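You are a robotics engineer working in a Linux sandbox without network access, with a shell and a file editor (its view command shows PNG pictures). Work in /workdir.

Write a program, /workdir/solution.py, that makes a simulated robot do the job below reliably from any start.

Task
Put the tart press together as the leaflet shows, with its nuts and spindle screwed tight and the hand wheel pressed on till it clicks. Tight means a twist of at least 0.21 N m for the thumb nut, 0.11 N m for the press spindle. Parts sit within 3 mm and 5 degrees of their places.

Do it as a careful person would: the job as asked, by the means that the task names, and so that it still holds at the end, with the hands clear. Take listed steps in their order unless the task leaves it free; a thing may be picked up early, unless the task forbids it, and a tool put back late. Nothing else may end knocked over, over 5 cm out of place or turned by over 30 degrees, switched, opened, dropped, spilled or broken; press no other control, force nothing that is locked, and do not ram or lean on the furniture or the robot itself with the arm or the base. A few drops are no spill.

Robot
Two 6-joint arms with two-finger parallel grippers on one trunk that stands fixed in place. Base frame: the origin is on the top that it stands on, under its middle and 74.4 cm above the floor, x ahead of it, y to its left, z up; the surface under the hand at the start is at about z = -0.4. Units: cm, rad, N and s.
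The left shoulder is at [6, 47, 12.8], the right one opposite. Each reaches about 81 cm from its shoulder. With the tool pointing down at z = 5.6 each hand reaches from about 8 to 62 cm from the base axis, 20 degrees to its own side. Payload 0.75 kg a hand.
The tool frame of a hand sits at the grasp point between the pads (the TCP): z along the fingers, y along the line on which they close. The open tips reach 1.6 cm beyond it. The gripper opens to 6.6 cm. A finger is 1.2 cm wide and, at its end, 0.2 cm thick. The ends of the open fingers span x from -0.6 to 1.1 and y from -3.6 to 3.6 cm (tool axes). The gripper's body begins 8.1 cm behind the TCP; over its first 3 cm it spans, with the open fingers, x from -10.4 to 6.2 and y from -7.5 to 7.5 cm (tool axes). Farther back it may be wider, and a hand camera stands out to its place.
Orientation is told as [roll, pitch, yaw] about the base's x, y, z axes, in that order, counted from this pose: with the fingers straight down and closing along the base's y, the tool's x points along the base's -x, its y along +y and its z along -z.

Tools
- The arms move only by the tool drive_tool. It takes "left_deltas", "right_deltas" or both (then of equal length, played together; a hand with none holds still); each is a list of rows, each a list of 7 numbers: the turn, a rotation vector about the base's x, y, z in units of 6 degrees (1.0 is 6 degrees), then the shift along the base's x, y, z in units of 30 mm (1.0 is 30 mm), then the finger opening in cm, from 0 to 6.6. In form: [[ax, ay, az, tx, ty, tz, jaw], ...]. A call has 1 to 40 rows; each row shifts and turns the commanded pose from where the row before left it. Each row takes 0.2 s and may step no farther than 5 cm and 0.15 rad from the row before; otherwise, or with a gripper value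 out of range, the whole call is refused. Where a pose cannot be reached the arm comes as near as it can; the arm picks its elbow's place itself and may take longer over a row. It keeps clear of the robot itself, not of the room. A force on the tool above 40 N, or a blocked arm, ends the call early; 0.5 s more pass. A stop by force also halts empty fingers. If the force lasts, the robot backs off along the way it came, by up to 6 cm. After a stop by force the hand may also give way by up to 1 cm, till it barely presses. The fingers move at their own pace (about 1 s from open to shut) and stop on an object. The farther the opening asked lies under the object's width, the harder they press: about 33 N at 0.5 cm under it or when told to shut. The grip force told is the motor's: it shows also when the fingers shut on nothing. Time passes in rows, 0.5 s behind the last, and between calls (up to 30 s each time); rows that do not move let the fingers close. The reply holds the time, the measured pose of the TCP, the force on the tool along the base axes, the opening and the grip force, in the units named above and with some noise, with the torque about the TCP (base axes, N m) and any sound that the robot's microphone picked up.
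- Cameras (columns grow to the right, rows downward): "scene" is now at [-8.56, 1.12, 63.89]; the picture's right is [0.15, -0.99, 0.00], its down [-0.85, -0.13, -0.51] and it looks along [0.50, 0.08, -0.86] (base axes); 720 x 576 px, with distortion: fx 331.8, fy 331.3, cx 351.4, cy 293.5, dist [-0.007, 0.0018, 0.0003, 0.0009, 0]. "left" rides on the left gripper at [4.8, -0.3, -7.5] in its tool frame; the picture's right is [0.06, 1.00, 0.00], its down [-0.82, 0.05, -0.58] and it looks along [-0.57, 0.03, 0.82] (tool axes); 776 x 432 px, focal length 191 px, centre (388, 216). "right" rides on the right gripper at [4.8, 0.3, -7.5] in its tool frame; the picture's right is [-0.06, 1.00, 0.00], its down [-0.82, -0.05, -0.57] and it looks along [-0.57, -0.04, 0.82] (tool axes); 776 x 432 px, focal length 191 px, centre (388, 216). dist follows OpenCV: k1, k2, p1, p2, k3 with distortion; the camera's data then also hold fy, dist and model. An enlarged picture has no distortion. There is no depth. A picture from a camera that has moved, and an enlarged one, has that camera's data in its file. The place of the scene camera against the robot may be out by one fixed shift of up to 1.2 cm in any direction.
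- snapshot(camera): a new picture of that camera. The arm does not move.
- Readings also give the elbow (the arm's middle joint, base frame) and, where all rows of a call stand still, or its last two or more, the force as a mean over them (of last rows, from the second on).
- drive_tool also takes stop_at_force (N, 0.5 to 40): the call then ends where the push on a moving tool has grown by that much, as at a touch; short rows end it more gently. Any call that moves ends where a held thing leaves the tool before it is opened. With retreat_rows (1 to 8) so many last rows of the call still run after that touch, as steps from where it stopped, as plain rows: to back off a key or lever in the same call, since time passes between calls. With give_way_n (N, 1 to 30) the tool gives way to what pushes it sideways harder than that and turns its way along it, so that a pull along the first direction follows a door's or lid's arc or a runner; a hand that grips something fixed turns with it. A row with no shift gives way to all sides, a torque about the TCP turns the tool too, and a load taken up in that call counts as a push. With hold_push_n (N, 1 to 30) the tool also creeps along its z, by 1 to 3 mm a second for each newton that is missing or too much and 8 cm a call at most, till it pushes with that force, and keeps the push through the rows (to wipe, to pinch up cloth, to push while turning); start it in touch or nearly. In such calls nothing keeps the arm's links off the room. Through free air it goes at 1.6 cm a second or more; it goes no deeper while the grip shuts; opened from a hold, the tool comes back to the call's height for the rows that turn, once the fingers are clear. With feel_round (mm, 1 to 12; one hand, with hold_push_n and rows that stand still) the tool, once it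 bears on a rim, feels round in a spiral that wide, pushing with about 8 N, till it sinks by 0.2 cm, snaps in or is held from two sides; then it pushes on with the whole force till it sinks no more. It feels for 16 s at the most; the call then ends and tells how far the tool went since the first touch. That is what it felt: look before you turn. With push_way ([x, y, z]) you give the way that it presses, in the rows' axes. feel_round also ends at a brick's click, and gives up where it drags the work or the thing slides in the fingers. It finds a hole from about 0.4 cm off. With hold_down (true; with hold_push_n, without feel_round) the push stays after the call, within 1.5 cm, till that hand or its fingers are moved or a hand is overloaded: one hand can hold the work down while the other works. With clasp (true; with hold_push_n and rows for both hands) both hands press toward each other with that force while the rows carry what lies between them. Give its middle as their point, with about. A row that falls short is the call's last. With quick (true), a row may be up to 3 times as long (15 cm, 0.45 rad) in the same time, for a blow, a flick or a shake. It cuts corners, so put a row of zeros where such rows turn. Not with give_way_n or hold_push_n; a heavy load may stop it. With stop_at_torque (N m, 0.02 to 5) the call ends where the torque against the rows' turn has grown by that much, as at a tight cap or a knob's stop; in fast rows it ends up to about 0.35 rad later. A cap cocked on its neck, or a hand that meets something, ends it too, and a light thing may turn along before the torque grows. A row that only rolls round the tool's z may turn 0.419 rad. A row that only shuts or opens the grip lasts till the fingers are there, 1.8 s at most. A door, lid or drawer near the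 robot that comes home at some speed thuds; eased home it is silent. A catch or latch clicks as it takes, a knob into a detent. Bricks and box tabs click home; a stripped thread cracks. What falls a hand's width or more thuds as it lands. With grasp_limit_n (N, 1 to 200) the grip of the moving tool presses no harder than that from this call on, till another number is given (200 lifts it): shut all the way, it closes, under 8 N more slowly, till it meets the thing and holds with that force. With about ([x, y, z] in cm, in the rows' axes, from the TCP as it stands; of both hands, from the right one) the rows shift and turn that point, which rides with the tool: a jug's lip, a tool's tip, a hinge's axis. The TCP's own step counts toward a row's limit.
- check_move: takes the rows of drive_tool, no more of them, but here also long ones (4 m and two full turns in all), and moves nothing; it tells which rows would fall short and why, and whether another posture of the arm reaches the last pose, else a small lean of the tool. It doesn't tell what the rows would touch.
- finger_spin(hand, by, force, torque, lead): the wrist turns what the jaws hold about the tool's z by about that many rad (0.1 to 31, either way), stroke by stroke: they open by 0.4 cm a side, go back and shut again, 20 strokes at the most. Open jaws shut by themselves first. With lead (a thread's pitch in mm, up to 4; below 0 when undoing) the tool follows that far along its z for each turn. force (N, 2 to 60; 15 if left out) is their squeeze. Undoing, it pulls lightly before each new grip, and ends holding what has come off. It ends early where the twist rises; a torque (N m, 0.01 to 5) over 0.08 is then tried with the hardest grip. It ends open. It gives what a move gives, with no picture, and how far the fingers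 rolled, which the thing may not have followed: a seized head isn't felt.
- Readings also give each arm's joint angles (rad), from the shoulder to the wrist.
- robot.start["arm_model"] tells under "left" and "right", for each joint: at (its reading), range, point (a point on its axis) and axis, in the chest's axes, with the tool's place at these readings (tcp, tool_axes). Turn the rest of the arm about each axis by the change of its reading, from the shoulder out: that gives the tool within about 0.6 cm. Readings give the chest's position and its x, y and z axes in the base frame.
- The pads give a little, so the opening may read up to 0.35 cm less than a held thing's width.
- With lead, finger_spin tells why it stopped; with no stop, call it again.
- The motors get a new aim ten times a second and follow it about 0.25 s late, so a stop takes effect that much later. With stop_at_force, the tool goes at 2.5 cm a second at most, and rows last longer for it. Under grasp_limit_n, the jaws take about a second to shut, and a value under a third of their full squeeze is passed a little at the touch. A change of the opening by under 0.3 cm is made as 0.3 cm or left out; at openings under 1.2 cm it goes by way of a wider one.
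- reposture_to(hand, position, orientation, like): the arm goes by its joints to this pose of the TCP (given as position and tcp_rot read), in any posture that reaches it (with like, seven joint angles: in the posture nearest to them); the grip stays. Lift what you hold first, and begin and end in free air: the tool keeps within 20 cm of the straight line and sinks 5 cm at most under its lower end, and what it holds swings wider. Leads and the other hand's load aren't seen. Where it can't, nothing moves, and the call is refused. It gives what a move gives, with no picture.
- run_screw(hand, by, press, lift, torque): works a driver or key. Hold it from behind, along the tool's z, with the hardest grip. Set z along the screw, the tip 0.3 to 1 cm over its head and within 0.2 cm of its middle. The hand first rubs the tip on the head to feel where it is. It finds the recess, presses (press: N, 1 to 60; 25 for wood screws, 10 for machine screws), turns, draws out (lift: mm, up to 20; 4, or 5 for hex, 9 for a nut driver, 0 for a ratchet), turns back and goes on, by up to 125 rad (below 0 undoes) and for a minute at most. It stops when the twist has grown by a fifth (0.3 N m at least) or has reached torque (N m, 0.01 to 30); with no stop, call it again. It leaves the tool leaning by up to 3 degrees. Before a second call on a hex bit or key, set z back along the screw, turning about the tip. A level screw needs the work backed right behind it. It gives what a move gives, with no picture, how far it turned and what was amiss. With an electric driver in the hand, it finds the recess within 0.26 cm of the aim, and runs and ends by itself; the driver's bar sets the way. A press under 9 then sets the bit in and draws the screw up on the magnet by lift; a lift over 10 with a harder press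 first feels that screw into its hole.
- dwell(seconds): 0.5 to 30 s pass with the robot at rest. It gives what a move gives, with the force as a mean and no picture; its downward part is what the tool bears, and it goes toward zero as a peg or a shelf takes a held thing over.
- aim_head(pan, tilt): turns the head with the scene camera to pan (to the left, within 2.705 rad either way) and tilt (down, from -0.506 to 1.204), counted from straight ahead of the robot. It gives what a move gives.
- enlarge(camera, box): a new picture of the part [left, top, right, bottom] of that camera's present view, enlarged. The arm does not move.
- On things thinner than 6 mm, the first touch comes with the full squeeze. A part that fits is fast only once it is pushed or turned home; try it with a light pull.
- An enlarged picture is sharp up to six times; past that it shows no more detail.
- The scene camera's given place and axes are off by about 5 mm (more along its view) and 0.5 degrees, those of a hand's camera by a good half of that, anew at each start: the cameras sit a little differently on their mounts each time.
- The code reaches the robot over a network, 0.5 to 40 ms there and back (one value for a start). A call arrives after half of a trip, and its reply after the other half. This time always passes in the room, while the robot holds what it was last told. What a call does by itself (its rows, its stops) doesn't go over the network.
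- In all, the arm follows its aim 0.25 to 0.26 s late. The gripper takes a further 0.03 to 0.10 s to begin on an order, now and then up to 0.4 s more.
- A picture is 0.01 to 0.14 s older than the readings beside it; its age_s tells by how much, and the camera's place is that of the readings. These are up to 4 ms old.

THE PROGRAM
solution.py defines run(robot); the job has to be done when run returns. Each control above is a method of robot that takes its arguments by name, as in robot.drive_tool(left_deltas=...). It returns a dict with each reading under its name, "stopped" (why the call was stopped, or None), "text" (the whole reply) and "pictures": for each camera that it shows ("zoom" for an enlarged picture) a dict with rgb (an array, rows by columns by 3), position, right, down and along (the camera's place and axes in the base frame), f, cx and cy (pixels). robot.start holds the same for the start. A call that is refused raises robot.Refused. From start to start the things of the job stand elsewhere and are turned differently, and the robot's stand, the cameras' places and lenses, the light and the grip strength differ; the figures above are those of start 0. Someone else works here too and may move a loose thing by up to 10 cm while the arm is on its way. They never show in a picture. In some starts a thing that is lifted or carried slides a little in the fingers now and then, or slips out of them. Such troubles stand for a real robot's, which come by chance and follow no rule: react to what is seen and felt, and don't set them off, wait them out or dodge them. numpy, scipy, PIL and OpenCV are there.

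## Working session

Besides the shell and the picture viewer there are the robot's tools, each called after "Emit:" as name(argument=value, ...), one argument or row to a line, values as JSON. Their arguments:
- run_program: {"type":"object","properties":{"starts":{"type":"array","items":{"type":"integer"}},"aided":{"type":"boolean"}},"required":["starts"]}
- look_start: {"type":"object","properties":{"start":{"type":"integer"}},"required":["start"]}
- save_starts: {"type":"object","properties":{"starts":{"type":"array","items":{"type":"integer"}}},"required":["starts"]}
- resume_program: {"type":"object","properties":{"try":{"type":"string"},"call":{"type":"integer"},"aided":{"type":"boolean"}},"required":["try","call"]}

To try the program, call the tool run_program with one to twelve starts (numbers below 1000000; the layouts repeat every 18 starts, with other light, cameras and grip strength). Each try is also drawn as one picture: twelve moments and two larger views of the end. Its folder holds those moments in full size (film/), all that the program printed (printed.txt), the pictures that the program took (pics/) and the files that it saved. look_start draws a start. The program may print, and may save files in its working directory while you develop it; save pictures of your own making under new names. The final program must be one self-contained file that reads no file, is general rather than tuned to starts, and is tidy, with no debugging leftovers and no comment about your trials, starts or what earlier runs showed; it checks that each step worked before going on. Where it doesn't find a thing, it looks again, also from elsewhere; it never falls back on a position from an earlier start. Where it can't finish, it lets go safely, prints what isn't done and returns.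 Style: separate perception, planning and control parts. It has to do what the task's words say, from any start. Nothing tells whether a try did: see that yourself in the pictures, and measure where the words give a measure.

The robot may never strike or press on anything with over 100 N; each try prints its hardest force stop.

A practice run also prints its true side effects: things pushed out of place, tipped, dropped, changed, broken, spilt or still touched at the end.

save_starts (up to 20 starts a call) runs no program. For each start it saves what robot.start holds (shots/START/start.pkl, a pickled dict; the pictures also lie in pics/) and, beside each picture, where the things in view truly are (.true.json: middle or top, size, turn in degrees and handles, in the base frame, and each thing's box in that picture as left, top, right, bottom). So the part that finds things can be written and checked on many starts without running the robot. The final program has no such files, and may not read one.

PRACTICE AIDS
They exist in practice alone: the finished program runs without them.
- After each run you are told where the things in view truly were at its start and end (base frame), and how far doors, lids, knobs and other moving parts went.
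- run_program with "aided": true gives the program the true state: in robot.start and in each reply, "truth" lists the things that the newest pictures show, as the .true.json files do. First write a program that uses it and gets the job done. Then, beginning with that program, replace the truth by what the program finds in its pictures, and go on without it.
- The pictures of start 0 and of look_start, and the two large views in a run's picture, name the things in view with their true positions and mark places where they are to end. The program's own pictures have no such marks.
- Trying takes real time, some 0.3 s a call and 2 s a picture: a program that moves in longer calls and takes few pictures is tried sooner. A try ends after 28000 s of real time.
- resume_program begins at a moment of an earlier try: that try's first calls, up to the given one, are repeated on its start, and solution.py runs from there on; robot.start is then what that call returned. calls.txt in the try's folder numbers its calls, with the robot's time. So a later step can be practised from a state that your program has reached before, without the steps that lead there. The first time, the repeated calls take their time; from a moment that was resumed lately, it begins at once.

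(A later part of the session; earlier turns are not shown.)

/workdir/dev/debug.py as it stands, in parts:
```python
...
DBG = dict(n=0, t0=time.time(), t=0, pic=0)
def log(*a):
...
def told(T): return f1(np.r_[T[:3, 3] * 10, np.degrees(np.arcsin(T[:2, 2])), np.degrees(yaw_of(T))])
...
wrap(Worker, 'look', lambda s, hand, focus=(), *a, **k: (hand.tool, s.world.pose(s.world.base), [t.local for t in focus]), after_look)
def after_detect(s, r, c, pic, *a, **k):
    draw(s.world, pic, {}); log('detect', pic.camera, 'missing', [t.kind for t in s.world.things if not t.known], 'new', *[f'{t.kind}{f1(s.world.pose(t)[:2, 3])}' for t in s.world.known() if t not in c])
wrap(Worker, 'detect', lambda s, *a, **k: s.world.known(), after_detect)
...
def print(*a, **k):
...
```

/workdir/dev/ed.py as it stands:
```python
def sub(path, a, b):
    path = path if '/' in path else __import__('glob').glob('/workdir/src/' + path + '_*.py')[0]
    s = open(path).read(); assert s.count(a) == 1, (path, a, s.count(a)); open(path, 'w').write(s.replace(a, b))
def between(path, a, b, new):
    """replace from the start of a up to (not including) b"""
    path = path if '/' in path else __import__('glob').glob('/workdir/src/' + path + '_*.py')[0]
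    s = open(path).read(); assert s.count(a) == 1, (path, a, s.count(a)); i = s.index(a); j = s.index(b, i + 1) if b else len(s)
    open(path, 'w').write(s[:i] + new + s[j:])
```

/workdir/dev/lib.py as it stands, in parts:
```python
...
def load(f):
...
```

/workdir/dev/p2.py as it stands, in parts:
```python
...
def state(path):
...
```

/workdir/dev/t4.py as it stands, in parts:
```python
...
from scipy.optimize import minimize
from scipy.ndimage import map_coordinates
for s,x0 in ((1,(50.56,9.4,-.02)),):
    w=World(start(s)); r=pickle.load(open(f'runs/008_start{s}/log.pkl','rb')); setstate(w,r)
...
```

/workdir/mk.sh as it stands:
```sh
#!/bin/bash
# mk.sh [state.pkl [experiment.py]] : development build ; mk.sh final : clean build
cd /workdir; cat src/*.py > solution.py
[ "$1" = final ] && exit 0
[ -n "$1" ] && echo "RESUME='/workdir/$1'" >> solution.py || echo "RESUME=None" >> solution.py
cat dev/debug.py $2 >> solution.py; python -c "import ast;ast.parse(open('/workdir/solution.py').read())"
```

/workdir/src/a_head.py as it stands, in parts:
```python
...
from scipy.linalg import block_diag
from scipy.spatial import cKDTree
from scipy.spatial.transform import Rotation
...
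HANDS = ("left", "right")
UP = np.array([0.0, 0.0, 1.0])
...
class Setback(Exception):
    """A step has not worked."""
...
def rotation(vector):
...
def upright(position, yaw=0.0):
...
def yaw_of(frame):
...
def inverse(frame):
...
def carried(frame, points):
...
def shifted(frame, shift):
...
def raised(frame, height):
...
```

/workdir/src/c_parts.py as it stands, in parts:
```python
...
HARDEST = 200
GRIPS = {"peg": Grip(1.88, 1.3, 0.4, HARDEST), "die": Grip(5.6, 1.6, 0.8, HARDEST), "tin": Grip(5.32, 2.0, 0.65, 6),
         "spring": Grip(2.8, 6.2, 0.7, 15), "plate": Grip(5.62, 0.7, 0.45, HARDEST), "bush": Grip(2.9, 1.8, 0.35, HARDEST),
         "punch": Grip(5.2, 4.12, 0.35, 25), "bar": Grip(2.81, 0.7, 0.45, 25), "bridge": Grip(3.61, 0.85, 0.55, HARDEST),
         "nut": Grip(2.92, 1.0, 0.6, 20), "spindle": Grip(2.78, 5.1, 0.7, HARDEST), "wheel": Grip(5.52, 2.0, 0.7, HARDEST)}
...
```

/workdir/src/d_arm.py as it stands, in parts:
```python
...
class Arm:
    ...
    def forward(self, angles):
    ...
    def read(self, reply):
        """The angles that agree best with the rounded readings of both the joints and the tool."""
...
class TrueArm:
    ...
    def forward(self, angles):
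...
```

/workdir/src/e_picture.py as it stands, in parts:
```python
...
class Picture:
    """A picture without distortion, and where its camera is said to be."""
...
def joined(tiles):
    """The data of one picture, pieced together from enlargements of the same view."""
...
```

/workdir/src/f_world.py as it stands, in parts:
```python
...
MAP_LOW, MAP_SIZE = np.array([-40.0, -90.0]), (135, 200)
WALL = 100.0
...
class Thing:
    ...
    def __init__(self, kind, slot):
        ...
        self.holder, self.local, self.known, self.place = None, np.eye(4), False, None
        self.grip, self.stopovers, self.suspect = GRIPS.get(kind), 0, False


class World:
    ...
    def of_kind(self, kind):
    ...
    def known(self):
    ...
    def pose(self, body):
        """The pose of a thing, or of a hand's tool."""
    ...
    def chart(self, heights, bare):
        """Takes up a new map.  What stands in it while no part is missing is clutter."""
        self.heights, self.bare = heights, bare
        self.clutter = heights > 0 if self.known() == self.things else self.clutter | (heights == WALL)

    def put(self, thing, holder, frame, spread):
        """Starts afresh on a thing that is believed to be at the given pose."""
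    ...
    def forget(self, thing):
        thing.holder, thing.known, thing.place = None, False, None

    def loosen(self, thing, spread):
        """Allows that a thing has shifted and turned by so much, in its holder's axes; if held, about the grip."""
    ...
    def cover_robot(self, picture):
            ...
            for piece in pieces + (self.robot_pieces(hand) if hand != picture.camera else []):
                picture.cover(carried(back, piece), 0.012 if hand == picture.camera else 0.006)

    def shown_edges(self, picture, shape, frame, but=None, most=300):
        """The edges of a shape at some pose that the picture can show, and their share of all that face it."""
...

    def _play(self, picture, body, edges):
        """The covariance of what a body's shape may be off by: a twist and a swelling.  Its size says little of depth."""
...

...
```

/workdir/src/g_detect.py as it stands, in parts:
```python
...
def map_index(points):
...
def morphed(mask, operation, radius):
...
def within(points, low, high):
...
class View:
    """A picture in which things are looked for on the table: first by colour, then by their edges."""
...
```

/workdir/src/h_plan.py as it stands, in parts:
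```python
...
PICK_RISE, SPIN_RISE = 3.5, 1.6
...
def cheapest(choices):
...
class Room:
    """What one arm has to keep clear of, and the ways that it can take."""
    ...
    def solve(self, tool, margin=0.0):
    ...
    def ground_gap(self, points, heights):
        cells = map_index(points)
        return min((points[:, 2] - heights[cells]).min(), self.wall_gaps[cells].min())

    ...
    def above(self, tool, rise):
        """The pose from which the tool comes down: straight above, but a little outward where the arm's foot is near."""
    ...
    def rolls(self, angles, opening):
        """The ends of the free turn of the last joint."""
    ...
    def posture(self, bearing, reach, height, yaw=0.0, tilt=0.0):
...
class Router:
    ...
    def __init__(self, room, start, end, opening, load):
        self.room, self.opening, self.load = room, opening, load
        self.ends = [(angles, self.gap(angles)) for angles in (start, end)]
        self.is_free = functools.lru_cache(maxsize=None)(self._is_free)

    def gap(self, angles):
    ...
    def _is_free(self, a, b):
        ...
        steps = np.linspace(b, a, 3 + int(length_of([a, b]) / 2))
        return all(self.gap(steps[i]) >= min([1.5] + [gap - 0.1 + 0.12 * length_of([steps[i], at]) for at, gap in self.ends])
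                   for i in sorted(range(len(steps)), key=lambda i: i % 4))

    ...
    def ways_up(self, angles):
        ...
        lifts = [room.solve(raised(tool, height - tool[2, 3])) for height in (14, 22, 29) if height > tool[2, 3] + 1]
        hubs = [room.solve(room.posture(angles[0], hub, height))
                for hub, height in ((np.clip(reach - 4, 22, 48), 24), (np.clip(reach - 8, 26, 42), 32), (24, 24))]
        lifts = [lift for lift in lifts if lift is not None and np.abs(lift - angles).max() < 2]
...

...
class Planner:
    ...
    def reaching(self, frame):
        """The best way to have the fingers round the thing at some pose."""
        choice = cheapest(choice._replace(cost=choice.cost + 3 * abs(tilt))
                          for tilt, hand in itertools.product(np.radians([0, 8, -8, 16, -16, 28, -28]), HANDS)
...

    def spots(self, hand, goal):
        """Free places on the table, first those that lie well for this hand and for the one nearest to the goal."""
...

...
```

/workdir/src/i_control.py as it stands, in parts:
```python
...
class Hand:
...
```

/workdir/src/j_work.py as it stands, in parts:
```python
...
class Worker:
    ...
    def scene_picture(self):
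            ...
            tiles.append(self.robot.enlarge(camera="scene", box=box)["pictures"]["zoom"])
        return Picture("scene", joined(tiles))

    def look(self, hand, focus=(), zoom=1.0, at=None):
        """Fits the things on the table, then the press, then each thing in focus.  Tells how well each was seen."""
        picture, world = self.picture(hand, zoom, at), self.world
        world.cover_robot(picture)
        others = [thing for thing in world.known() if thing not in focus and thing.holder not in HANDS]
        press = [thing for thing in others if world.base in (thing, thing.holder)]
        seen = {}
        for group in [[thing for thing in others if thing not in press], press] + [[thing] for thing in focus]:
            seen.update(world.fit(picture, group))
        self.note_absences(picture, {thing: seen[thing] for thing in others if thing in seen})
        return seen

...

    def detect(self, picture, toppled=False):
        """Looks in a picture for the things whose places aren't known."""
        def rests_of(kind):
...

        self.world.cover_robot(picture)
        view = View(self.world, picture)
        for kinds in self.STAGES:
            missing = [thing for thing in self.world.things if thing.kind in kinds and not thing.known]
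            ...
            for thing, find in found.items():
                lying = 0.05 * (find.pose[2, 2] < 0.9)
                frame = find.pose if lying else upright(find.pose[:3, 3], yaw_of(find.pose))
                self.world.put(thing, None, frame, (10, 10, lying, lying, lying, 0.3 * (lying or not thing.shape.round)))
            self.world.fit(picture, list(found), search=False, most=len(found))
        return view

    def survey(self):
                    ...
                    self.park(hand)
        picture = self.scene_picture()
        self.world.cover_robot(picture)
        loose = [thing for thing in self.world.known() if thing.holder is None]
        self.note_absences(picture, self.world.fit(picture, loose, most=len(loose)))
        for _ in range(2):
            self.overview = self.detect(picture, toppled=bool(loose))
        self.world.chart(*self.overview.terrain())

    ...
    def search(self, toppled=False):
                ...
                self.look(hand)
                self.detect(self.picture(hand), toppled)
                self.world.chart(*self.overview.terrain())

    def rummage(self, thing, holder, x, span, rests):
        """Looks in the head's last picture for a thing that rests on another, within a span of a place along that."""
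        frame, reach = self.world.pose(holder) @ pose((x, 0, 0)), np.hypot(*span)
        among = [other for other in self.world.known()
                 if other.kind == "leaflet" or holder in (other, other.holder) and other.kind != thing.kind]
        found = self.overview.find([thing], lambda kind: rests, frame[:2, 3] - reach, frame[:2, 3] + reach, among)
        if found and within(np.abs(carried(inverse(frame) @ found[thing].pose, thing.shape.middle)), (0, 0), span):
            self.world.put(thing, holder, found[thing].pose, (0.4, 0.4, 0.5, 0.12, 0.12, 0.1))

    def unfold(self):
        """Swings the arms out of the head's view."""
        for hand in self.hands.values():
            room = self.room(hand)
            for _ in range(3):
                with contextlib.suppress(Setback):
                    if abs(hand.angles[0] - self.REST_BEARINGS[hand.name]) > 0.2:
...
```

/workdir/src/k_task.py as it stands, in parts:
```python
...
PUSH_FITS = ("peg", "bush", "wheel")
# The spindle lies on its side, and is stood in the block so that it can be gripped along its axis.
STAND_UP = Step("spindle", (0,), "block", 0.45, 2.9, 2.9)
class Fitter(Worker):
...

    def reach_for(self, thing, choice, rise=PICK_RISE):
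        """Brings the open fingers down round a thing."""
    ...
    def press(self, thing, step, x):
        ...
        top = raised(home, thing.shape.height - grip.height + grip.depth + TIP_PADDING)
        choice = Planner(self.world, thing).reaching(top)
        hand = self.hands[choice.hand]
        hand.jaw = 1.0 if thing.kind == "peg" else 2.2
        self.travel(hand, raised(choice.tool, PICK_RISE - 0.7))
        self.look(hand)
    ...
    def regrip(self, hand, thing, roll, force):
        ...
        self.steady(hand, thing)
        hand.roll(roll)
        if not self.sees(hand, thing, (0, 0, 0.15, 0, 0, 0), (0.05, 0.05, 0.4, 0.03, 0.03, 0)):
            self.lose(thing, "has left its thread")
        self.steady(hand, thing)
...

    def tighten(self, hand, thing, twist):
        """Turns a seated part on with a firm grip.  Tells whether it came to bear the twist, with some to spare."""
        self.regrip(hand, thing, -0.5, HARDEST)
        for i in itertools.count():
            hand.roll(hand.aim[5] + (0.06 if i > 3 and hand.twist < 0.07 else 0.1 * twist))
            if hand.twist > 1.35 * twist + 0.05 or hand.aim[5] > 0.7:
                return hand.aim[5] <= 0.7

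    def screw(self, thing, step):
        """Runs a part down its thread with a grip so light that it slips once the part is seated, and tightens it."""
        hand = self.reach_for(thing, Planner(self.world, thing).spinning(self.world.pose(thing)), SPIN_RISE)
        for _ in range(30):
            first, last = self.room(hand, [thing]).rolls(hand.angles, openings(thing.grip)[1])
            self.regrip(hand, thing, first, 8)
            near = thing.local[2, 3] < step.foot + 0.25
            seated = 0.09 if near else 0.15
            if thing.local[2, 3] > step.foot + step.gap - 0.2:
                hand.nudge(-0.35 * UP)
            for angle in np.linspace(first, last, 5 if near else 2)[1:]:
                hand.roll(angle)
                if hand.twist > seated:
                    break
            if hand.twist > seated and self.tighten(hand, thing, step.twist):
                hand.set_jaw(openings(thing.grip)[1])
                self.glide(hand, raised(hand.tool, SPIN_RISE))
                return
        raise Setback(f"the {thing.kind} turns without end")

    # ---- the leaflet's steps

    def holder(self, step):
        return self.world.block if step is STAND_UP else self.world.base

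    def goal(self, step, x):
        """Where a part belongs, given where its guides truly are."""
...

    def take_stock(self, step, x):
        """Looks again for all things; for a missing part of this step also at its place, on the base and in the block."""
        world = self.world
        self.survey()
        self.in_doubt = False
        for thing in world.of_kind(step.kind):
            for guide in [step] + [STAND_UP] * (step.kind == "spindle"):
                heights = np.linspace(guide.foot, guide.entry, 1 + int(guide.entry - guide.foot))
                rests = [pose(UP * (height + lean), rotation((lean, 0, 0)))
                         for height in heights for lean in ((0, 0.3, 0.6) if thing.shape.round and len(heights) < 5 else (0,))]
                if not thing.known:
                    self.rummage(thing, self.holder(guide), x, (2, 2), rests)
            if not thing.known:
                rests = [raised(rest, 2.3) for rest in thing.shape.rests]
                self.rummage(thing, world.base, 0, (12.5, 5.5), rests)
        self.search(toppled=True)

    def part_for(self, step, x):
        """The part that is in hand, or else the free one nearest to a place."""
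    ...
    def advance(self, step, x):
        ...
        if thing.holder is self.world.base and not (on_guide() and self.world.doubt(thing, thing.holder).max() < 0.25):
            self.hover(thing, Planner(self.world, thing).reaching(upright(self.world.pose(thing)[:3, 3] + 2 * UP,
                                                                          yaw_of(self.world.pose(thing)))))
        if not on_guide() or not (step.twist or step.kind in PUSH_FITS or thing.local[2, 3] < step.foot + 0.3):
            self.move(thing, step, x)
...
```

View /tmp/m.png

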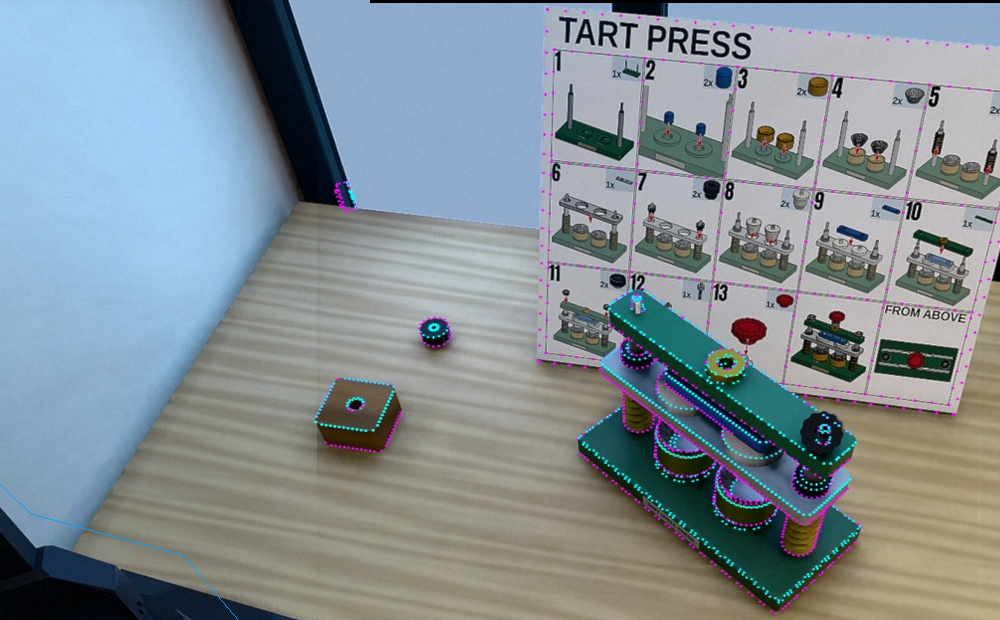

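```bash
cd /workdir && cat > /tmp/e.py <<'EOF'
exec(open('/workdir/dev/ed.py').read())
between('k','    def tighten(','    # ---- the leaflet','''    def tighten(self, hand, thing, twist):
        """Turns a seated part on with a firm grip.  Tells whether it bore the twist on top of the wrist's friction."""
        self.regrip(hand, thing, -0.5, HARDEST)
        felt = [0.0, 0.0]
        while hand.aim[5] < 0.7 and np.mean(felt[-2:]) < 1.5 * twist + 0.1:
            hand.roll(hand.aim[5] + (0.07 if len(felt) > 4 and np.mean(felt[-2:]) < 0.09 else 0.03))
            felt.append(hand.twist)
        return np.convolve(felt[-6:], (0.5, 0.5)).max() > twist + 0.12

    def stroke(self, hand, thing, step):
        """Turns a part on with a grip so light that it slips once the part is seated.  Tells whether it is."""
        first, last = self.room(hand, [thing]).rolls(hand.angles, openings(thing.grip)[1])
        near = thing.local[2, 3] < step.foot + 0.38
        self.regrip(hand, thing, first, 12 if near else 8)
        level = hand.tool[2, 3]
        if thing.local[2, 3] > step.foot + step.gap - 0.2:
            hand.nudge(-0.35 * UP)
        for angle in np.linspace(first, last, 5 if near else 2)[1:]:
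            hand.roll(angle)
            if hand.twist > 0.13 or abs(hand.tool[2, 3] - level) > 0.4:
                return near
        return thing.local[2, 3] < step.foot + 0.03

    def screw(self, thing, step):
        """Runs a part down its thread and tightens it."""
        hand = self.reach_for(thing, Planner(self.world, thing).spinning(self.world.pose(thing)), SPIN_RISE)
        for count in range(1, 31):
            if (self.stroke(hand, thing, step) or count % 12 == 0) and self.tighten(hand, thing, step.twist):
                hand.set_jaw(openings(thing.grip)[1])
                self.glide(hand, raised(hand.tool, SPIN_RISE))
                return
        raise Setback(f"the {thing.kind} turns without end")

''')
sub('k','''        hand.roll(roll)
        if not self.sees''','''        hand.roll(roll)
        self.world.loosen(self.world.base, (0.03, 0.03, 0, 0, 0, 0.003))
        if not self.sees''')
# base refit
sub('j','''        seen = {}
        for group in [[thing for thing in others if thing not in press], press] + [[thing] for thing in focus]:
            seen.update(world.fit(picture, group))
''','''        seen = world.fit(picture, [thing for thing in others if thing not in press])
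        seen.update(world.fit_press(picture, press))
        for thing in focus:
            seen.update(world.fit(picture, [thing]))
''')
sub('f','''    def _play(self''','''    def fit_press(self, picture, things):
        """The same for the base and the things on it.  If they fit badly, it tries whether the base has been shifted."""
        before = self.mean, self.covariance, [thing.local for thing in self.things]
        for shift, clearly in ((0.0, 0.62), (0.6, 0.75), (0.0, 0.0)):
            self.mean, self.covariance = before[0].copy(), before[1].copy()
            for thing, local in zip(self.things, before[2]):
                thing.local = local
            self.loosen(self.base, np.multiply(shift, (1, 1, 0, 0, 0, 0.07)))
            seen = self.fit(picture, things)
            if seen.get(self.base, 1) >= clearly:
                return seen

    def _play(self''')
sub('f','''        self.clutter = heights > 0 if self.known() == self.things else self.clutter | (heights == WALL)''',
'''        self.clutter = ((heights > 0 if self.known() == self.things else self.clutter)
                        | morphed(heights == WALL, cv2.MORPH_DILATE, 4))''')
sub('f','''What stands in it while no part is missing is clutter."""''','''Clutter is the table's far rim, and what stands in the map while no part is missing."""''')
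sub('f','''        self.grip, self.stopovers, self.suspect = GRIPS.get(kind), 0, False''','''        self.grip, self.score, self.stopovers, self.suspect = GRIPS.get(kind), 0.0, 0, False''')
sub('f','''thing.holder, thing.known, thing.place = None, False, None''','''thing.holder, thing.known, thing.place, thing.score = None, False, None, 0.0''')
sub('j','''                lying = 0.05 * (find.pose[2, 2] < 0.9)''','''                thing.score, lying = find.score, 0.05 * (find.pose[2, 2] < 0.9)''')
between('j','    def rummage(','    def unfold(','''    def rummage(self, thing, holder, x, span, rests):
        """Looks in the head's last picture for a thing that rests on another, within a span of a place along that,
        unless it has been found plainly elsewhere."""
        if thing.score > 0.72:
            return
        frame, reach = self.world.pose(holder) @ pose((x, 0, 0)), np.hypot(*span)
        among = [other for other in self.world.known() if other is thing or other.kind == "leaflet"
                 or holder in (other, other.holder) and other.kind != thing.kind]
        find = self.overview.find([thing], lambda kind: rests, frame[:2, 3] - reach, frame[:2, 3] + reach, among).get(thing)
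        if find and find.score > thing.score and within(np.abs(carried(inverse(frame) @ find.pose, thing.shape.middle)),
                                                        (0, 0), span):
            thing.score = find.score
            self.world.put(thing, holder, find.pose, (0.4, 0.4, 0.5, 0.12, 0.12, 0.1))

''')
between('k','    def take_stock(','    def part_for(','''    def take_stock(self, step, x):
        """Looks again for all things; for a missing part of this step also at its place, in the block and on the press."""
        world = self.world
        missing = [thing for thing in world.of_kind(step.kind) if not thing.known]
        self.survey()
        self.in_doubt = False
        for thing in missing:
            for guide in [step] + [STAND_UP] * (step.kind == "spindle"):
                heights = np.linspace(guide.foot, guide.entry, 1 + int(guide.entry - guide.foot))
                leans = (0, 0.3, 0.6) if thing.shape.round and len(heights) < 5 else (0,)
                rests = [pose(UP * (height + lean), rotation((lean, 0, 0))) for height in heights for lean in leans]
                self.rummage(thing, self.holder(guide), x, (2, 2), rests)
            for kind, (height, span) in LEDGES.items():
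                if kind == "base" or world.of_kind(kind)[0].place is not None:
                    self.rummage(thing, world.base, 0, span, [raised(rest, height) for rest in thing.shape.rests])
        self.search(toppled=True)

''')
sub('k','''# The spindle lies on its side''','''# The tops on which a dropped part may come to lie: their heights, and half their lengths and widths.
LEDGES = {"base": (2.3, (12.5, 5.5)), "plate": (10.4, (11.6, 2.8)), "bridge": (15.65, (11.6, 1.8))}
# The spindle lies on its side''')
sub('k','''            self.hover(thing, Planner(self.world, thing).reaching(upright(self.world.pose(thing)[:3, 3] + 2 * UP,
                                                                          yaw_of(self.world.pose(thing)))))
''','''            self.inspect(thing)
''')
sub('k','''    def reach_for(self''','''    def inspect(self, thing):
        """Looks at a thing on the press from as near as a hand comes."""
        frame = self.world.pose(thing)
        for height in (2, 6, 10):
            choice = Planner(self.world, thing).reaching(upright(frame[:3, 3] + height * UP, yaw_of(frame)))
            if choice.cost < np.inf:
                return self.hover(thing, choice)
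        return self.lose(thing, "is out of reach")

    def reach_for(self''')
sub('k','''        choice = Planner(self.world, thing).reaching(top)
''','''        choice = Planner(self.world, thing).reaching(top)
        if choice.cost == np.inf:
            raise Setback(f"no hand can press the {thing.kind}")
''')
between('h','''        choice = cheapest(choice._replace(cost=choice.cost + 3 * abs(tilt))''','    def spots(','''        return cheapest(choice._replace(cost=choice.cost + 3 * abs(tilt))
                        for tilt, hand in itertools.product(np.radians([0, 8, -8, 16, -16, 28, -28]), HANDS)
                        for choice in [self.taking(hand, self.usual, frame, tilt)])

''')
EOF
python /tmp/e.py; sed -i "s/\*\[f'{t.kind}{f1(s.world.pose(t)\[:2, 3\])}' for t in s.world.known() if t not in c\]/*[f'{t.kind}{f1(s.world.pose(t)[:2, 3])}{t.score:.2f}' for t in s.world.known() if t not in c]/" dev/debug.py; sed -i "s/^wrap(Worker, 'rummage'.*/wrap(Worker, 'rummage', lambda s, t, *a: t.score, lambda s, r, c, t, *a: t.score > c and log('RUMMAGED', t.kind, told(t.local), t.score))/" dev/debug.py; grep -n "score" dev/debug.py | cut -c1-120; cat src/e_picture.py | sed -n 1,60p; grep -n "enlarge" runs/037_start43/calls.txt | awk '$1+0>0' | head -0; ls runs/037_start43/pics | head -5; ls runs/037_start43/pics | wc -l
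```

```text
48:    draw(s.world, pic, {}); log('detect', pic.camera, 'missing', [t.kind for t in s.world.things if not t.known], 'ne
76:wrap(Worker, 'rummage', lambda s, t, *a: t.score, lambda s, r, c, t, *a: t.score > c and log('RUMMAGED', t.kind, told
# ======================================================================
# Perception: pictures
# ======================================================================

class Picture:
    """A picture without distortion, and where its camera is said to be."""

    def __init__(self, camera, data):
        self.camera, self.rgb, self.focal = camera, np.asarray(data["rgb"], np.uint8), float(data["f"])
        self.centre = np.array([data["cx"], data["cy"]]) - 0.5
        self.size = np.array(self.rgb.shape[1::-1])
        u, _, v = np.linalg.svd(np.array([data["right"], data["down"], data["along"]]).T)
        self.stated = pose(data["position"], u @ v)
        self.covered = np.zeros(self.rgb.shape[:2], np.uint8)

    def tones(self):
        """The smoothed colours, with more contrast in the dark."""
        return cv2.GaussianBlur(np.sqrt(self.rgb.astype(np.float32) + 12) * 20, (0, 0), 0.7)

    def grain(self):
        steps = np.linalg.norm(self.tones[::5, 2::5][:, :self.size[0] // 5] - self.tones[::5, 1::5][:, :self.size[0] // 5],
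                               axis=2)
        return max(float(np.median(steps)), 0.8)

    def pixels(self, points):
        """Where points, given in the camera's axes, are in the picture."""
        return self.centre + self.focal * points[..., :2] / np.maximum(points[..., 2:], 0.3)

    def rays(self, pixels):
        flat = (np.asarray(pixels, float) - self.centre) / self.focal
        return np.concatenate([flat, np.ones_like(flat[..., :1])], -1)

    def cells(self, pixels):
        """Row and column of pixels, and whether these show the scene rather than the robot."""
        whole = np.rint(pixels).astype(np.int32)
        column, row = np.clip(whole[..., 0], 2, self.size[0] - 3), np.clip(whole[..., 1], 2, self.size[1] - 3)
        return row, column, (column == whole[..., 0]) & (row == whole[..., 1]) & (self.covered[row, column] == 0)

    def cover(self, corners, margin):
        """Marks a convex piece of the robot, given in the camera's axes."""
        if corners[:, 2].max() > 0.3:
            hull = cv2.convexHull(np.clip(self.pixels(corners), -2e4, 2e4).astype(np.int32))
            cv2.fillConvexPoly(self.covered, hull, 1)
            cv2.polylines(self.covered, [hull], True, 1, max(1, int(2 * margin * self.focal)))

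    def edges_across(self, pixels, normals, reach, any_slant):
        """The clearest edges along each normal: their offsets in pixels and their strengths from 0 to 1."""
        steps = np.arange(-reach - 1, reach + 1.1, 0.5)
        lines = pixels[:, None] + steps[:, None] * normals[:, None]
        aside = 1.3 * normals[:, None, ::-1] * (1, -1)
        left, middle, right = (cv2.remap(self.tones, (lines + side * aside).astype(np.float32), None, cv2.INTER_CUBIC,
                                         borderMode=cv2.BORDER_REPLICATE) for side in (-1, 0, 1))
        mean = (left + middle + right) / 3
        across = np.linalg.norm(mean[:, 2:] - mean[:, :-2], axis=2)
        along = np.linalg.norm(right - left, axis=2)[:, 2:-2] / 2.6
        before, peak, after = across[:, :-2], across[:, 1:-1], across[:, 2:]
        clear = np.maximum(peak / self.grain - 1.6, 0)
        slant = np.where(any_slant, 1.3, 0.55)[:, None]
000_left.json
000_left.png
000_right.json
000_right.png
000_scene.json
410
```

```bash
cd /workdir && sed -n 12,20p dev/lib.py; cat > dev/stock.py <<'EOF'
# offline take_stock: python dev/stock.py RUN state k(th set of scene tiles) stepindex x
exec(open('/workdir/dev/p2.py').read())
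import resource
d='/workdir/runs/'+sys.argv[1]; w,_=state(f'{d}/st/{sys.argv[2]}.pkl'); k=int(sys.argv[3]); w.chart(w.heights,w.bare)
fs=[f for f in sorted(glob.glob(d+'/pics/*zoom.json')) if json.load(open(f))['position'][2]>50][6*k:6*k+6]
class R:
    start=pickle.load(open(d+'/st/first.pkl','rb'))['start']
    def enlarge(**a): return {'pictures':{'zoom':load(fs.pop(0)[:-5])}}
f=Fitter(R); f.world=w; f.park=lambda h:w.angles.update({h.name:f.rest_angles(h)}); f.search=lambda **k:None
for h in f.hands.values(): h.world=w
miss=[t for t in w.things if not t.known]; t0=time.time()
f.take_stock(STEPS[int(sys.argv[4])],float(sys.argv[5]))
for t in miss: print(t.kind,t.known,t.holder and t.holder.kind,t.local[:3,3],t.local[:3,2],t.score)
print(time.time()-t0,resource.getrusage(0).ru_maxrss//1000)
EOF
python dev/stock.py 037_start43 925 1 9 -9.7 2>&1 | tail -4
```

```text
def load(f):
    d=json.load(open(f[:-4]+'.json')); d['rgb']=np.array(Image.open(f).convert('RGB')); return d
def start(s): return pickle.load(open(f'/workdir/shots/{s}/start.pkl','rb'))
def setstate(w,r):
    for h in HANDS: w.arm_moved(h,w.arms[h].solve(read_tool(r,h)),r[h+'_grip_width'])
def draw(w,pic,things=None,met={},scale=1,cover=True):
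    im=pic.rgb.copy()
    if cover:
        c=cv2.findContours(pic.covered,cv2.RETR_LIST,cv2.CHAIN_APPROX_SIMPLE)[0]; cv2.drawContours(im,c,-1,(0,160,255),1)
    def enlarge(**a): return {'pictures':{'zoom':load(fs.pop(0)[:-5])}}
                                                 ~~~~^^^^^^^^^^^^^^^^
  File "<string>", line 13, in load
FileNotFoundError: [Errno 2] No such file or directory: '/workdir/runs/037_start43/pics/984_.json'
```

```bash
cd /workdir && sed -i "s/load(fs.pop(0)\[:-5\])/load(fs.pop(0)[:-5]+'.png')/; s/sorted(glob.glob(d+'\/pics\/\*zoom.json'))/sorted(glob.glob(d+'\/pics\/*zoom.json'),key=lambda f:int(f.split('\/')[-1].split('_')[0]))/" dev/stock.py; python dev/stock.py 037_start43 925 1 9 -9.7 2>&1 | tail -4; grep -h "detect scene" runs/037_start{39,40,47,48,53}/log.txt | grep -v leaflet | grep "new ." | cut -c1-100
```

```text
nut True base [-9.72  0.41 16.25] [-0.31  0.48  0.82] 0.7954975051897266
3.071193218231201 429
151|205 detect scene missing [] new die[36.0 -29.2]
356|470 detect scene missing [] new spring[42.5 -13.2]
336|442 detect scene missing [] new spring[12.1 18.9]
438|611 detect scene missing [] new bush[32.1 -19.3]
1125|1598 detect scene missing [] new wheel[22.6 -14.2]
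569|733 detect scene missing [] new bush[5.2 19.9]
1089|1403 detect scene missing [] new nut[74.8 62.2]
```

```bash
cd /workdir && sed -n 66,100p src/e_picture.py; cat > /tmp/t.py <<'EOF'
import tracemalloc,sys,resource
src=open('/workdir/dev/stock.py').read().replace("f.take_stock(","""tracemalloc.start()
def wr(c,n):
    o=getattr(c,n)
    def g(*a,**k):
        b=tracemalloc.get_traced_memory()[0]; tracemalloc.reset_peak(); r=o(*a,**k); r=list(r) if n=='_candidates' else r; e,p=tracemalloc.get_traced_memory()
        if p-b>3e7: print(n,b>>20,p>>20,e>>20,resource.getrusage(0).ru_maxrss//1000)
        return r
    setattr(c,n,g)
for c,n in ((View,'__init__'),(Picture,'edge_layers'),(View,'_candidates'),(World,'fit')): wr(c,n)
print(resource.getrusage(0).ru_maxrss//1000)
for t in w.things: w.forget(t)
f.take_stock(""").replace("for t in miss:","for t in []:")
sys.argv=['','037_start43','925','0','9','-9.7']; exec(src)
EOF
python /tmp/t.py 2>&1 | tail -20
```

```text
    def edge_layers(self, slack):
        """For eight directions: how clear an edge of that direction lies within slack pixels."""
        best = np.zeros(self.rgb.shape[:2] + (3,), np.float32)
        for channel in cv2.split(self.tones):
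            dx, dy = (cv2.Sobel(channel, -1, i, 1 - i, scale=0.125) for i in (1, 0))
            best += cv2.merge([dx * dx + dy * dy, dx * dx - dy * dy, 2 * dx * dy])
        slope = np.sqrt(best[..., 0])
        clear = np.maximum((slope - 0.8 * cv2.blur(slope, (7, 7))) / self.grain - 0.8, 0)
        strength = (255 * clear / (clear + 1.5)).astype(np.uint8)
        direction = (cv2.phase(best[..., 1].copy(), best[..., 2].copy()) * 4 / np.pi).astype(np.uint8) % 8
        return np.stack([cv2.blur(cv2.dilate(strength * ((direction == i) | (direction == (i - 1) % 8)), disc(slack)),
                                  (slack | 1, slack | 1)) for i in range(8)])


def disc(radius):
    return cv2.getStructuringElement(cv2.MORPH_ELLIPSE, (2 * radius + 1, 2 * radius + 1))


def joined(tiles):
    """The data of one picture, pieced together from enlargements of the same view."""
    focal = min(tile["f"] for tile in tiles)
    corners = np.array([(np.array(corner) - (tile["cx"], tile["cy"])) * focal / tile["f"]
                        for tile in tiles for corner in ((0, 0), tile["rgb"].shape[1::-1])])
    centre = -corners.min(0)
    size = tuple(int(n) for n in corners.max(0) + centre)
    rgb = np.zeros(size[::-1] + (3,), np.uint8)
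    for tile in tiles:
        scale = focal / tile["f"]
        shift = centre - 0.5 - scale * (np.array([tile["cx"], tile["cy"]]) - 0.5)
        cv2.warpAffine(np.asarray(tile["rgb"], np.uint8), np.c_[scale * np.eye(2), shift], size, rgb,
                       cv2.INTER_CUBIC, cv2.BORDER_TRANSPARENT)
    return dict(tiles[0], rgb=rgb, f=focal, cx=centre[0], cy=centre[1])


def layer_of(normals):
95
__init__ 9 151 36 256
edge_layers 37 188 82 305
edge_layers 82 206 99 333
edge_layers 99 224 117 344
_candidates 36 224 117 344
__init__ 121 263 147 382
16.27864980697632 382
```

```bash
cd /workdir && cat > /tmp/e.py <<'EOF'
exec(open('/workdir/dev/ed.py').read())
sub('j','''    def detect(self, picture, toppled=False):
        """Looks in a picture for the things whose places aren't known."""''','''    def detect(self, view, toppled=False):
        """Looks in a view for the things whose places aren't known."""''')
sub('j','''        self.world.cover_robot(picture)
        view = View(self.world, picture)
''','')
sub('j','''            self.world.fit(picture, list(found), search=False, most=len(found))
        return view
''','''            self.world.fit(view.picture, list(found), search=False, most=len(found))
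''')
sub('j','''        picture = self.scene_picture()
        self.world.cover_robot(picture)
        loose''','''        self.overview = None
        picture = self.scene_picture()
        loose''')
sub('j','''        for _ in range(2):
            self.overview = self.detect(picture, toppled=bool(loose))
''','''        self.overview = View(self.world, picture)
        for _ in range(2):
            self.detect(self.overview, toppled=bool(loose))
''')
sub('j','self.detect(self.picture(hand), toppled)','self.detect(View(self.world, self.world.cover_robot(self.picture(hand))), toppled)')
sub('j','return Picture("scene", joined(tiles))','return self.world.cover_robot(Picture("scene", joined(tiles)))')
sub('j','''        picture, world = self.picture(hand, zoom, at), self.world
        world.cover_robot(picture)
''','''        world = self.world
        picture = world.cover_robot(self.picture(hand, zoom, at))
''')
sub('j','''                self.world.cover_robot(picture)
                self.world.fit(picture, self.world.known(), most=14)''','''                self.world.fit(self.world.cover_robot(picture), self.world.known(), most=14)''')
sub('f','''0.012 if hand == picture.camera else 0.006)
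''','''0.012 if hand == picture.camera else 0.006)
        return picture
''')
sub('/workdir/dev/debug.py','''def after_detect(s, r, c, pic, *a, **k):
''','''def after_detect(s, r, c, view, *a, **k):
    pic = view.picture
''')
EOF
python /tmp/e.py; python dev/stock.py 037_start43 925 1 9 -9.7 2>&1 | tail -4; awk -F'|' '$1>=672 && $1<=712' runs/037_start48/log.txt | cut -c1-150 | uniq | head -24
```

```text
nut True base [-9.72  0.41 16.25] [-0.31  0.48  0.82] 0.7954975051897266
2.7142529487609863 342
672|891   desc 6 to 0.00 got -0.15 [-0.4 0.6 0.0 0.1 0.2] [3.5 -2.0 8.4]
674|893   took 2.69 22.0
676|895   look tool [0.4 -0.0 0.0 -0.1 0.0 -0.0] base 0.00 [0.0 0.0 0.0] bar 0.93 [-0.1 0.0 0.5 0.1 0.2 -0.1]
678|904   look tool [0.5 0.3 -0.0 -0.0 -0.0 0.0] base 0.89 [0.2 0.3 -0.0] bar 0.90 [-0.0 0.0 -0.0 0.0 -0.2 0.0]
680|906   desc 2 to 1.90 got 1.88 [0.1 -0.5 -0.0 0.1 0.1] [3.8 -4.0 5.9]
681|906   look tool [0.0 -0.1 -0.1 -0.0 -0.1 -0.0] base 0.88 [0.1 0.1 -0.0] bar 0.90 [0.0 0.0 -0.0 0.2 -0.0 -0.0]
685|910   desc 4 to 1.00 got 0.98 [-0.1 0.2 -0.1 0.2 0.1] [3.6 -3.6 4.7]
689|914   desc 4 to -0.60 got 0.01 [-0.1 0.2 -0.1 0.2 0.0] [8.5 -10.1 14.2]
693|918   look tool [-0.0 -0.3 0.1 -0.0 -0.0 0.1] base 0.89 [0.2 0.1 0.0] bar 0.89 [-0.2 -0.1 0.2 0.6 0.3 0.0]
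693|918 put bar on base [0.7 0.2 114.2 -0.3 0.6 -179.9]
693|918 STEP bridge 0
693|918 take bridge left cost 1.1 [268.6 555.1 19.2 0.0 0.0 169.6] [0.4 -0.1 2.5 -0.0 0.7 0.6]
693|918 SETBACK there is no free way for the left arm
695|928 STEP recovered
695|928 take bridge left cost 1.2 [263.7 556.0 19.2 0.0 0.0 -10.4] [0.4 -0.1 2.5 -0.0 0.7 -2.5]
695|928 SETBACK there is no free way for the left arm
696|938 STEP recovered
696|938 take bridge left cost 1.9 [268.6 555.1 19.2 0.0 0.0 169.6] [0.4 -0.1 2.5 -0.0 0.7 0.6]
696|938 SETBACK there is no free way for the left arm
697|948 STEP recovered
697|948 take bridge left cost 2.0 [263.7 556.0 19.2 0.0 0.0 -10.4] [0.4 -0.1 2.5 -0.0 0.7 -2.5]
697|948 SETBACK there is no free way for the left arm
697|948 STEP recovered
697|948 take bridge left cost 2.7 [268.6 555.1 19.2 0.0 0.0 169.6] [0.4 -0.1 2.5 -0.0 0.7 0.6]
```

```bash
cd /workdir && cat > /tmp/t.py <<'EOF'
exec(open('/workdir/dev/p2.py').read())
for n in (693,697):
    w,_=state(f'runs/037_start48/st/{n}.pkl'); r=Room(w,'left'); q=w.angles['left']; tool=w.pose('left')
    b=w.of_kind('bridge')[0]; c=Planner(w,b).taking('left',GRIPS['bridge'],w.pose(b),0); e=r.solve(r.above(c.tool,3.5))
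    ro=Router(r,q,e,4.9,None); print(q,tool[:3,3],e,[g for _,g in ro.ends])
    for a in (q,e):
        print([ (len(x),int(ro.is_open(x))) for x in ro.ways_up(a)])
    for x in ro.ways_up(q)[1:8]:
        print(x[-1],np.array([ro.gap(s) for s in np.linspace(x[0],x[-1],10)]))
EOF
python /tmp/t.py
```

```text
[-0.89  0.48  1.11 -0.01  1.56  0.69] [37.06  9.29 16.8 ] [ 0.38 -0.23  2.47 -0.    0.9   0.62] [2.0, np.float32(1.4)]
[(1, 1), (2, 1), (2, 1), (2, 1), (2, 1), (2, 1), (2, 1), (2, 1), (3, 1), (3, 1), (3, 1), (3, 1), (3, 1), (3, 1)]
[(1, 1), (2, 0), (2, 0), (2, 0), (2, 0), (2, 0), (2, 0), (2, 0), (2, 0), (2, 0), (3, 0), (3, 0), (3, 0), (3, 0), (3, 0), (3, 0), (3, 0), (3, 0), (3, 0), (3, 0), (3, 0), (3, 0)]
[-0.89  0.49  0.91 -0.01  1.75  0.69] [2. 2. 2. 2. 2. 2. 2. 2. 2. 2.]
[-0.89  0.32  1.12 -0.01  1.7   0.69] [2. 2. 2. 2. 2. 2. 2. 2. 2. 2.]
[-0.89  0.32  1.12 -0.01  1.7   0.  ] [2. 2. 2. 2. 2. 2. 2. 2. 2. 2.]
[-0.89  0.23  0.97 -0.01  1.94  0.69] [2. 2. 2. 2. 2. 2. 2. 2. 2. 2.]
[-0.89  0.23  0.97 -0.01  1.94  0.  ] [2. 2. 2. 2. 2. 2. 2. 2. 2. 2.]
[-0.88 -0.39  1.94 -0.01  1.59  0.69] [2. 2. 2. 2. 2. 2. 2. 2. 2. 2.]
[-0.88 -0.39  1.94 -0.01  1.59  0.  ] [2. 2. 2. 2. 2. 2. 2. 2. 2. 2.]
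[-0.89  0.5   0.84 -0.01  1.81  0.69] [37.04  9.35 23.52] [ 0.38 -0.23  2.47 -0.    0.9   0.62] [2.0, np.float32(1.4)]
[(1, 1), (2, 1), (2, 1), (2, 1), (2, 1), (2, 1), (2, 1)]
[(1, 1), (2, 0), (2, 0), (2, 0), (2, 0), (2, 0), (2, 0), (2, 0), (2, 0), (2, 0), (3, 0), (3, 0), (3, 0), (3, 0), (3, 0), (3, 0), (3, 0), (3, 0), (3, 0), (3, 0), (3, 0), (3, 0)]
[-0.89  0.31  1.12 -0.01  1.7   0.69] [2. 2. 2. 2. 2. 2. 2. 2. 2. 2.]
[-0.89  0.31  1.12 -0.01  1.7   0.  ] [2. 2. 2. 2. 2. 2. 2. 2. 2. 2.]
[-0.89  0.23  0.97 -0.01  1.93  0.69] [2. 2. 2. 2. 2. 2. 2. 2. 2. 2.]
[-0.89  0.23  0.97 -0.01  1.93  0.  ] [2. 2. 2. 2. 2. 2. 2. 2. 2. 2.]
[-0.88 -0.4   1.94 -0.01  1.59  0.69] [2. 2. 2. 2. 2. 2. 2. 2. 2. 2.]
[-0.88 -0.4   1.94 -0.01  1.59  0.  ] [2. 2. 2. 2. 2. 2. 2. 2. 2. 2.]
```

```bash
cd /workdir && cat >> /tmp/t.py <<'EOF'
print('----')
for x in ro.ways_up(e)[1:6]: print(x[-1],np.array([ro.gap(s) for s in np.linspace(x[0],x[-1],10)]))
for x in range(48,8,-2): print(x,''.join('%3d'%w.heights[map_index(np.array([x,y]))] if w.heights[map_index(np.array([x,y]))] else '  .' for y in range(44,80,2)))
print(carried(r.arm.forward(e),r.HULL).max(0))
EOF
python /tmp/t.py | sed -n '/----/,$p'; ls runs/037_start48/ov | head -3
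```

```text
----
[ 0.38 -0.4   2.29 -0.    1.25  0.62] [1.4 1.4 0.4 0.4 0.4 0.4 0.4 0.4 1.4 1.4]
[ 0.38 -0.45  2.05 -0.    1.53  0.62] [1.4 0.4 0.4 0.4 0.4 0.4 0.4 0.4 0.4 1.4]
[ 0.38 -0.43  1.81 -0.    1.76  0.62] [1.4 0.4 0.4 0.4 0.4 0.4 0.4 0.4 0.4 1.4]
[ 0.38 -0.46  1.99 -0.    1.6   0.62] [1.4 0.4 0.4 0.4 0.4 0.4 0.4 0.4 1.4 1.4]
[ 0.38 -0.46  1.99 -0.    1.6   0.  ] [1.4 0.4 0.4 0.4 0.4 0.4 0.4 0.4 1.4 1.4]
48   .  .  .  .  .  .  .  .  .  .  .100100100100100100100
46   .  .  .  .  .  .  .  .  .  .  .100100100100100100100
44   .  .  .  .  .  .  .  .  .  .  .100100100100100100100
42   .  .  .  .  .  .  .  .  .  .  .100100100100100100100
40   .  .  .  .  .  .  .  .  .  .  .100100100100100100100
38   .  .  .  .  .  .  .  .  .  .  .100100100100100100100
36   .  .  .  .  .  .  .  .  .  .  .100100100100100100100
34   .  .  .  .  .  .  .  .  .  .  .100100100100100100100
32   .  .  .  .  .  .  .  .  .  .  .100100100100100100100
30   .  .  .  .  .  .  .  .  .  .  .100100100100100100100
28   .  .  .  .  .  .  .  .  .  .  .100100100100100100100
26   .  .  .  .  .  .  .  .  .  .  .100100100100100100100
24   .  .  .  .  .  .  .  .  .  .  .100100100100100100100
22   .  .  .  .  .  .  .  .  .  .  .100100100100100100100
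20   .  .  .  .  .  .  .  .  .  .  .100100100100100100100
18   .  .  .  .  .  .  .  .  .  .  .100100100100100100100
16   .  .  .  .  .  .  .  .  .  .100100100100100100100100
14   .  .  .  .  .  .  .  .  .  .100100100100100100100100
12   .  .  .  .  .  .  .  .  .  .100100100100100100100100
10   .  .  .  .  .  .  .  .  .  .100100100100100100100100
[38.47 63.4  22.42]
0009.jpg
0032.jpg
0041.jpg
```

```bash
cd /workdir && sed -n 1,30p src/a_head.py; cat > /tmp/e.py <<'EOF'
exec(open('/workdir/dev/ed.py').read())
sub('h','''        cells = map_index(points)
        return min((points[:, 2] - heights[cells]).min(), self.wall_gaps[cells].min())''','''        return min((points[:, 2] - heights[map_index(points)]).min(),
                   map_coordinates(self.wall_gaps, (points[:, :2] - MAP_LOW).T, order=1, mode="nearest").min())''')
sub('a','from scipy.spatial import','from scipy.ndimage import map_coordinates\nfrom scipy.spatial import')
sub('h','''        self.ends = [(angles, self.gap(angles)) for angles in (start, end)]''','''        self.ends = [(angles, min(gap - 0.1, 0.65 * gap)) for angles in (start, end) for gap in [self.gap(angles)]]''')
sub('h','[gap - 0.1 + 0.12 * length_of','[gap + 0.12 * length_of')
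sub('h','''        hubs = [room.solve(room.posture(angles[0], hub, height))
                for hub, height in ((np.clip(reach - 4, 22, 48), 24), (np.clip(reach - 8, 26, 42), 32), (24, 24))]''','''        swing = np.clip(np.mean([at[0] for at, _ in self.ends]) - angles[0], -0.3, 0.3)
        hubs = [room.solve(room.posture(angles[0] + turn, hub, height))
                for turn, hub, height in ((0, np.clip(reach - 4, 22, 48), 24), (0, np.clip(reach - 8, 26, 42), 32),
                                          (0, 24, 24), (swing, np.clip(reach - 4, 22, 44), 26))]''')
EOF
python /tmp/e.py; python /tmp/t.py | sed -n 1,3p; (python dev/dry.py runs/037_start48/st/693.pkl runs/037_start50/st/491.pkl 15 6 2 > /tmp/d0.txt 2>&1 &); python dev/dry.py 14 17 8 13; cat /tmp/d0.txt
```

```text
"""Puts the tart press together as its leaflet shows.

Lengths are in cm, angles in rad.  A pose is a 4 x 4 matrix.
"""
import collections
import contextlib
import functools
import itertools

import cv2
import numpy as np
from scipy.linalg import block_diag
from scipy.spatial import cKDTree
from scipy.spatial.transform import Rotation

cv2.setNumThreads(1)

HANDS = ("left", "right")
UP = np.array([0.0, 0.0, 1.0])
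FINGERS_DOWN = np.diag([-1.0, 1.0, -1.0])


class Setback(Exception):
    """A step has not worked."""


# ======================================================================
# Geometry
# ======================================================================

[-0.89  0.48  1.11 -0.01  1.56  0.69] [37.06  9.29 16.8 ] [ 0.38 -0.23  2.47 -0.    0.9   0.62] [1.3, np.float32(0.6468355)]
[(1, 1), (2, 1), (2, 1), (2, 1), (2, 1), (2, 1), (2, 1), (2, 1), (2, 1), (2, 1), (3, 1), (3, 1), (3, 1), (3, 1), (3, 1), (3, 1), (3, 1), (3, 1)]
[(1, 1), (2, 0), (2, 0), (2, 0), (2, 0), (2, 0), (2, 0), (2, 0), (2, 0), (2, 0), (2, 1), (2, 1), (3, 0), (3, 0), (3, 0), (3, 0), (3, 0), (3, 0), (3, 0), (3, 0), (3, 0), (3, 0), (3, 0), (3, 0), (3, 0), (3, 0), (3, 0), (3, 0)]
14 52s OK  pegL0 pegL0 dieL24 dieR0 dieL0 tinL24 tinR54 tinL0 sprL12 sprL0 plaL27!4.0 plaL0 busL0 busR0 busL0 punL12 punL0 barL0 briL0 nutL0 (lean0 5.2) nutL0 (lean0 5.2) spiL35!3.9 spiL0 (lean0 5.2) wheR9 wheL0
17 59s OK  pegL0 pegL0 dieL0 dieR0 dieL0 tinL24 tinR0 tinL0 sprL24 sprR9 sprL0 plaL18 plaL0 busL12 busL0 punR24 punR18 punL0 barL0 briL0 nutL12 (lean0 5.2) nutL0 (lean0 5.2) spiL12 spiL20!5.2 spiL0 (lean0 5.2) wheR0 wheL0
8 99s OK  pegL0 pegL24 dieL24 dieR0 dieL0 tinL12 tinR0 tinL0 sprL24 sprL24 plaL0 busL0 busL24 punR0 punL0 punR0 punL12 barL0 briL0 nutL0 (lean0 5.2) nutL24 (lean11 5.2) spiL26!4.6 spiL12 (lean0 5.2) wheR0 wheL12
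13 43s OK  pegL0 pegL0 dieL0 dieL12 tinL0 tinL0 sprL12 sprR0 sprL0 plaL0 busL24 busL0 punL0 punR18 punL0 barL0 briL0 nutL0 (lean0 5.2) nutL0 (lean0 5.2) spiL45!3.8 spiL0 (lean0 5.2) wheR0 wheL0
runs/037_start48/st/693.pkl 18s OK  briL0 nutL24 (lean10 5.2) nutL0 (lean0 5.2) spiL1 spiL27!4.7 spiL0 (lean0 5.2) wheR0 wheL0
runs/037_start50/st/491.pkl 29s OK  busR0 busL0 punL12 punL0 barL0 briL0 nutL0 (lean0 5.2) nutL0 (lean0 5.2) spiL35!3.9 spiL0 (lean0 5.2) wheR9 wheL0
15 54s OK  pegR0 pegL0 dieR0 dieR24 tinL0 tinR24 sprR12 sprR0 sprL0 plaL27!4.5 busL24 busR0 busL0 punR12 punR0 punL0 barL0 briL0 nutL24 (lean0 5.2) nutL0 (lean0 5.2) spiL56 spiL0 (lean0 5.2) wheR24
6 100s OK  pegL0 pegL24 dieL0 dieR0 dieL0 tinL24 tinR9 tinL0 sprR24 sprL0 plaL0 busR24 busL12 punR0 punL12 punR0 punL0 barL0 briL0 nutL24 (lean12 5.2) nutL0 (lean0 5.2) spiL44 spiL12 (lean0 5.2) wheR0 wheL12
```

```bash
cd /workdir && cat > dev/x_drop.py <<'EOF'
# practice only: lets go of some parts a few cm over the table, to exercise the recovery
_take = Fitter.take
def take(s, thing, choice):
    if 'dice' not in DBG: DBG['dice'] = np.random.default_rng(int(abs(s.robot.start['left_position'][0]) * 1000))
    table = thing.holder is None
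    _take(s, thing, choice); d = DBG['dice']; h = s.hands[choice.hand]
    if table and d.random() < 0.12:
        s.glide(h, raised(h.tool, d.uniform(0, 4))); log('DROPTEST', thing.kind, told(s.world.pose(thing)))
        h.send(np.linspace(h.aim, h.aim + np.r_[0, 0, 0, d.uniform(-.15, .15), d.uniform(-.1, .1), 0], 3))
        h.set_jaw(min(h.opening + 0.6, 6.6)); s.glide(h, raised(h.tool, 2.5)); h.set_jaw(0.0)
        raise Setback('dropped on purpose')
Fitter.take = take
EOF
./mk.sh "" dev/x_drop.py; cp -r src bak/src039; cat sb.sh
```

```text
#!/bin/bash
# sb.sh RUN : setbacks of all starts of a run, repeated ones counted
for d in /workdir/runs/$1_start*; do echo "== ${d##*/} $(tail -1 $d/printed.txt | cut -c1-40) $(tail -1 $d/log.txt)"
grep -E 'SETBACK|RUMMAGED|FORGET|Traceback|Error' $d/log.txt | sed 's/SETBACK //; s/ in row [0-9]* ([a-z]* hand)//; s/ (the readings.*//; s/; the commanded.*//; s/the force on the tool passed its limit//' | cut -c1-110 | awk '{k=$0; sub(/^[0-9|]* /,"",k); if(!(k in n)){o[++m]=k; f[k]=$1} n[k]++} END{for(i=1;i<=m;i++) print "  " f[o[i]], o[i], (n[o[i]]>1?"x" n[o[i]]:"")}'; done
```

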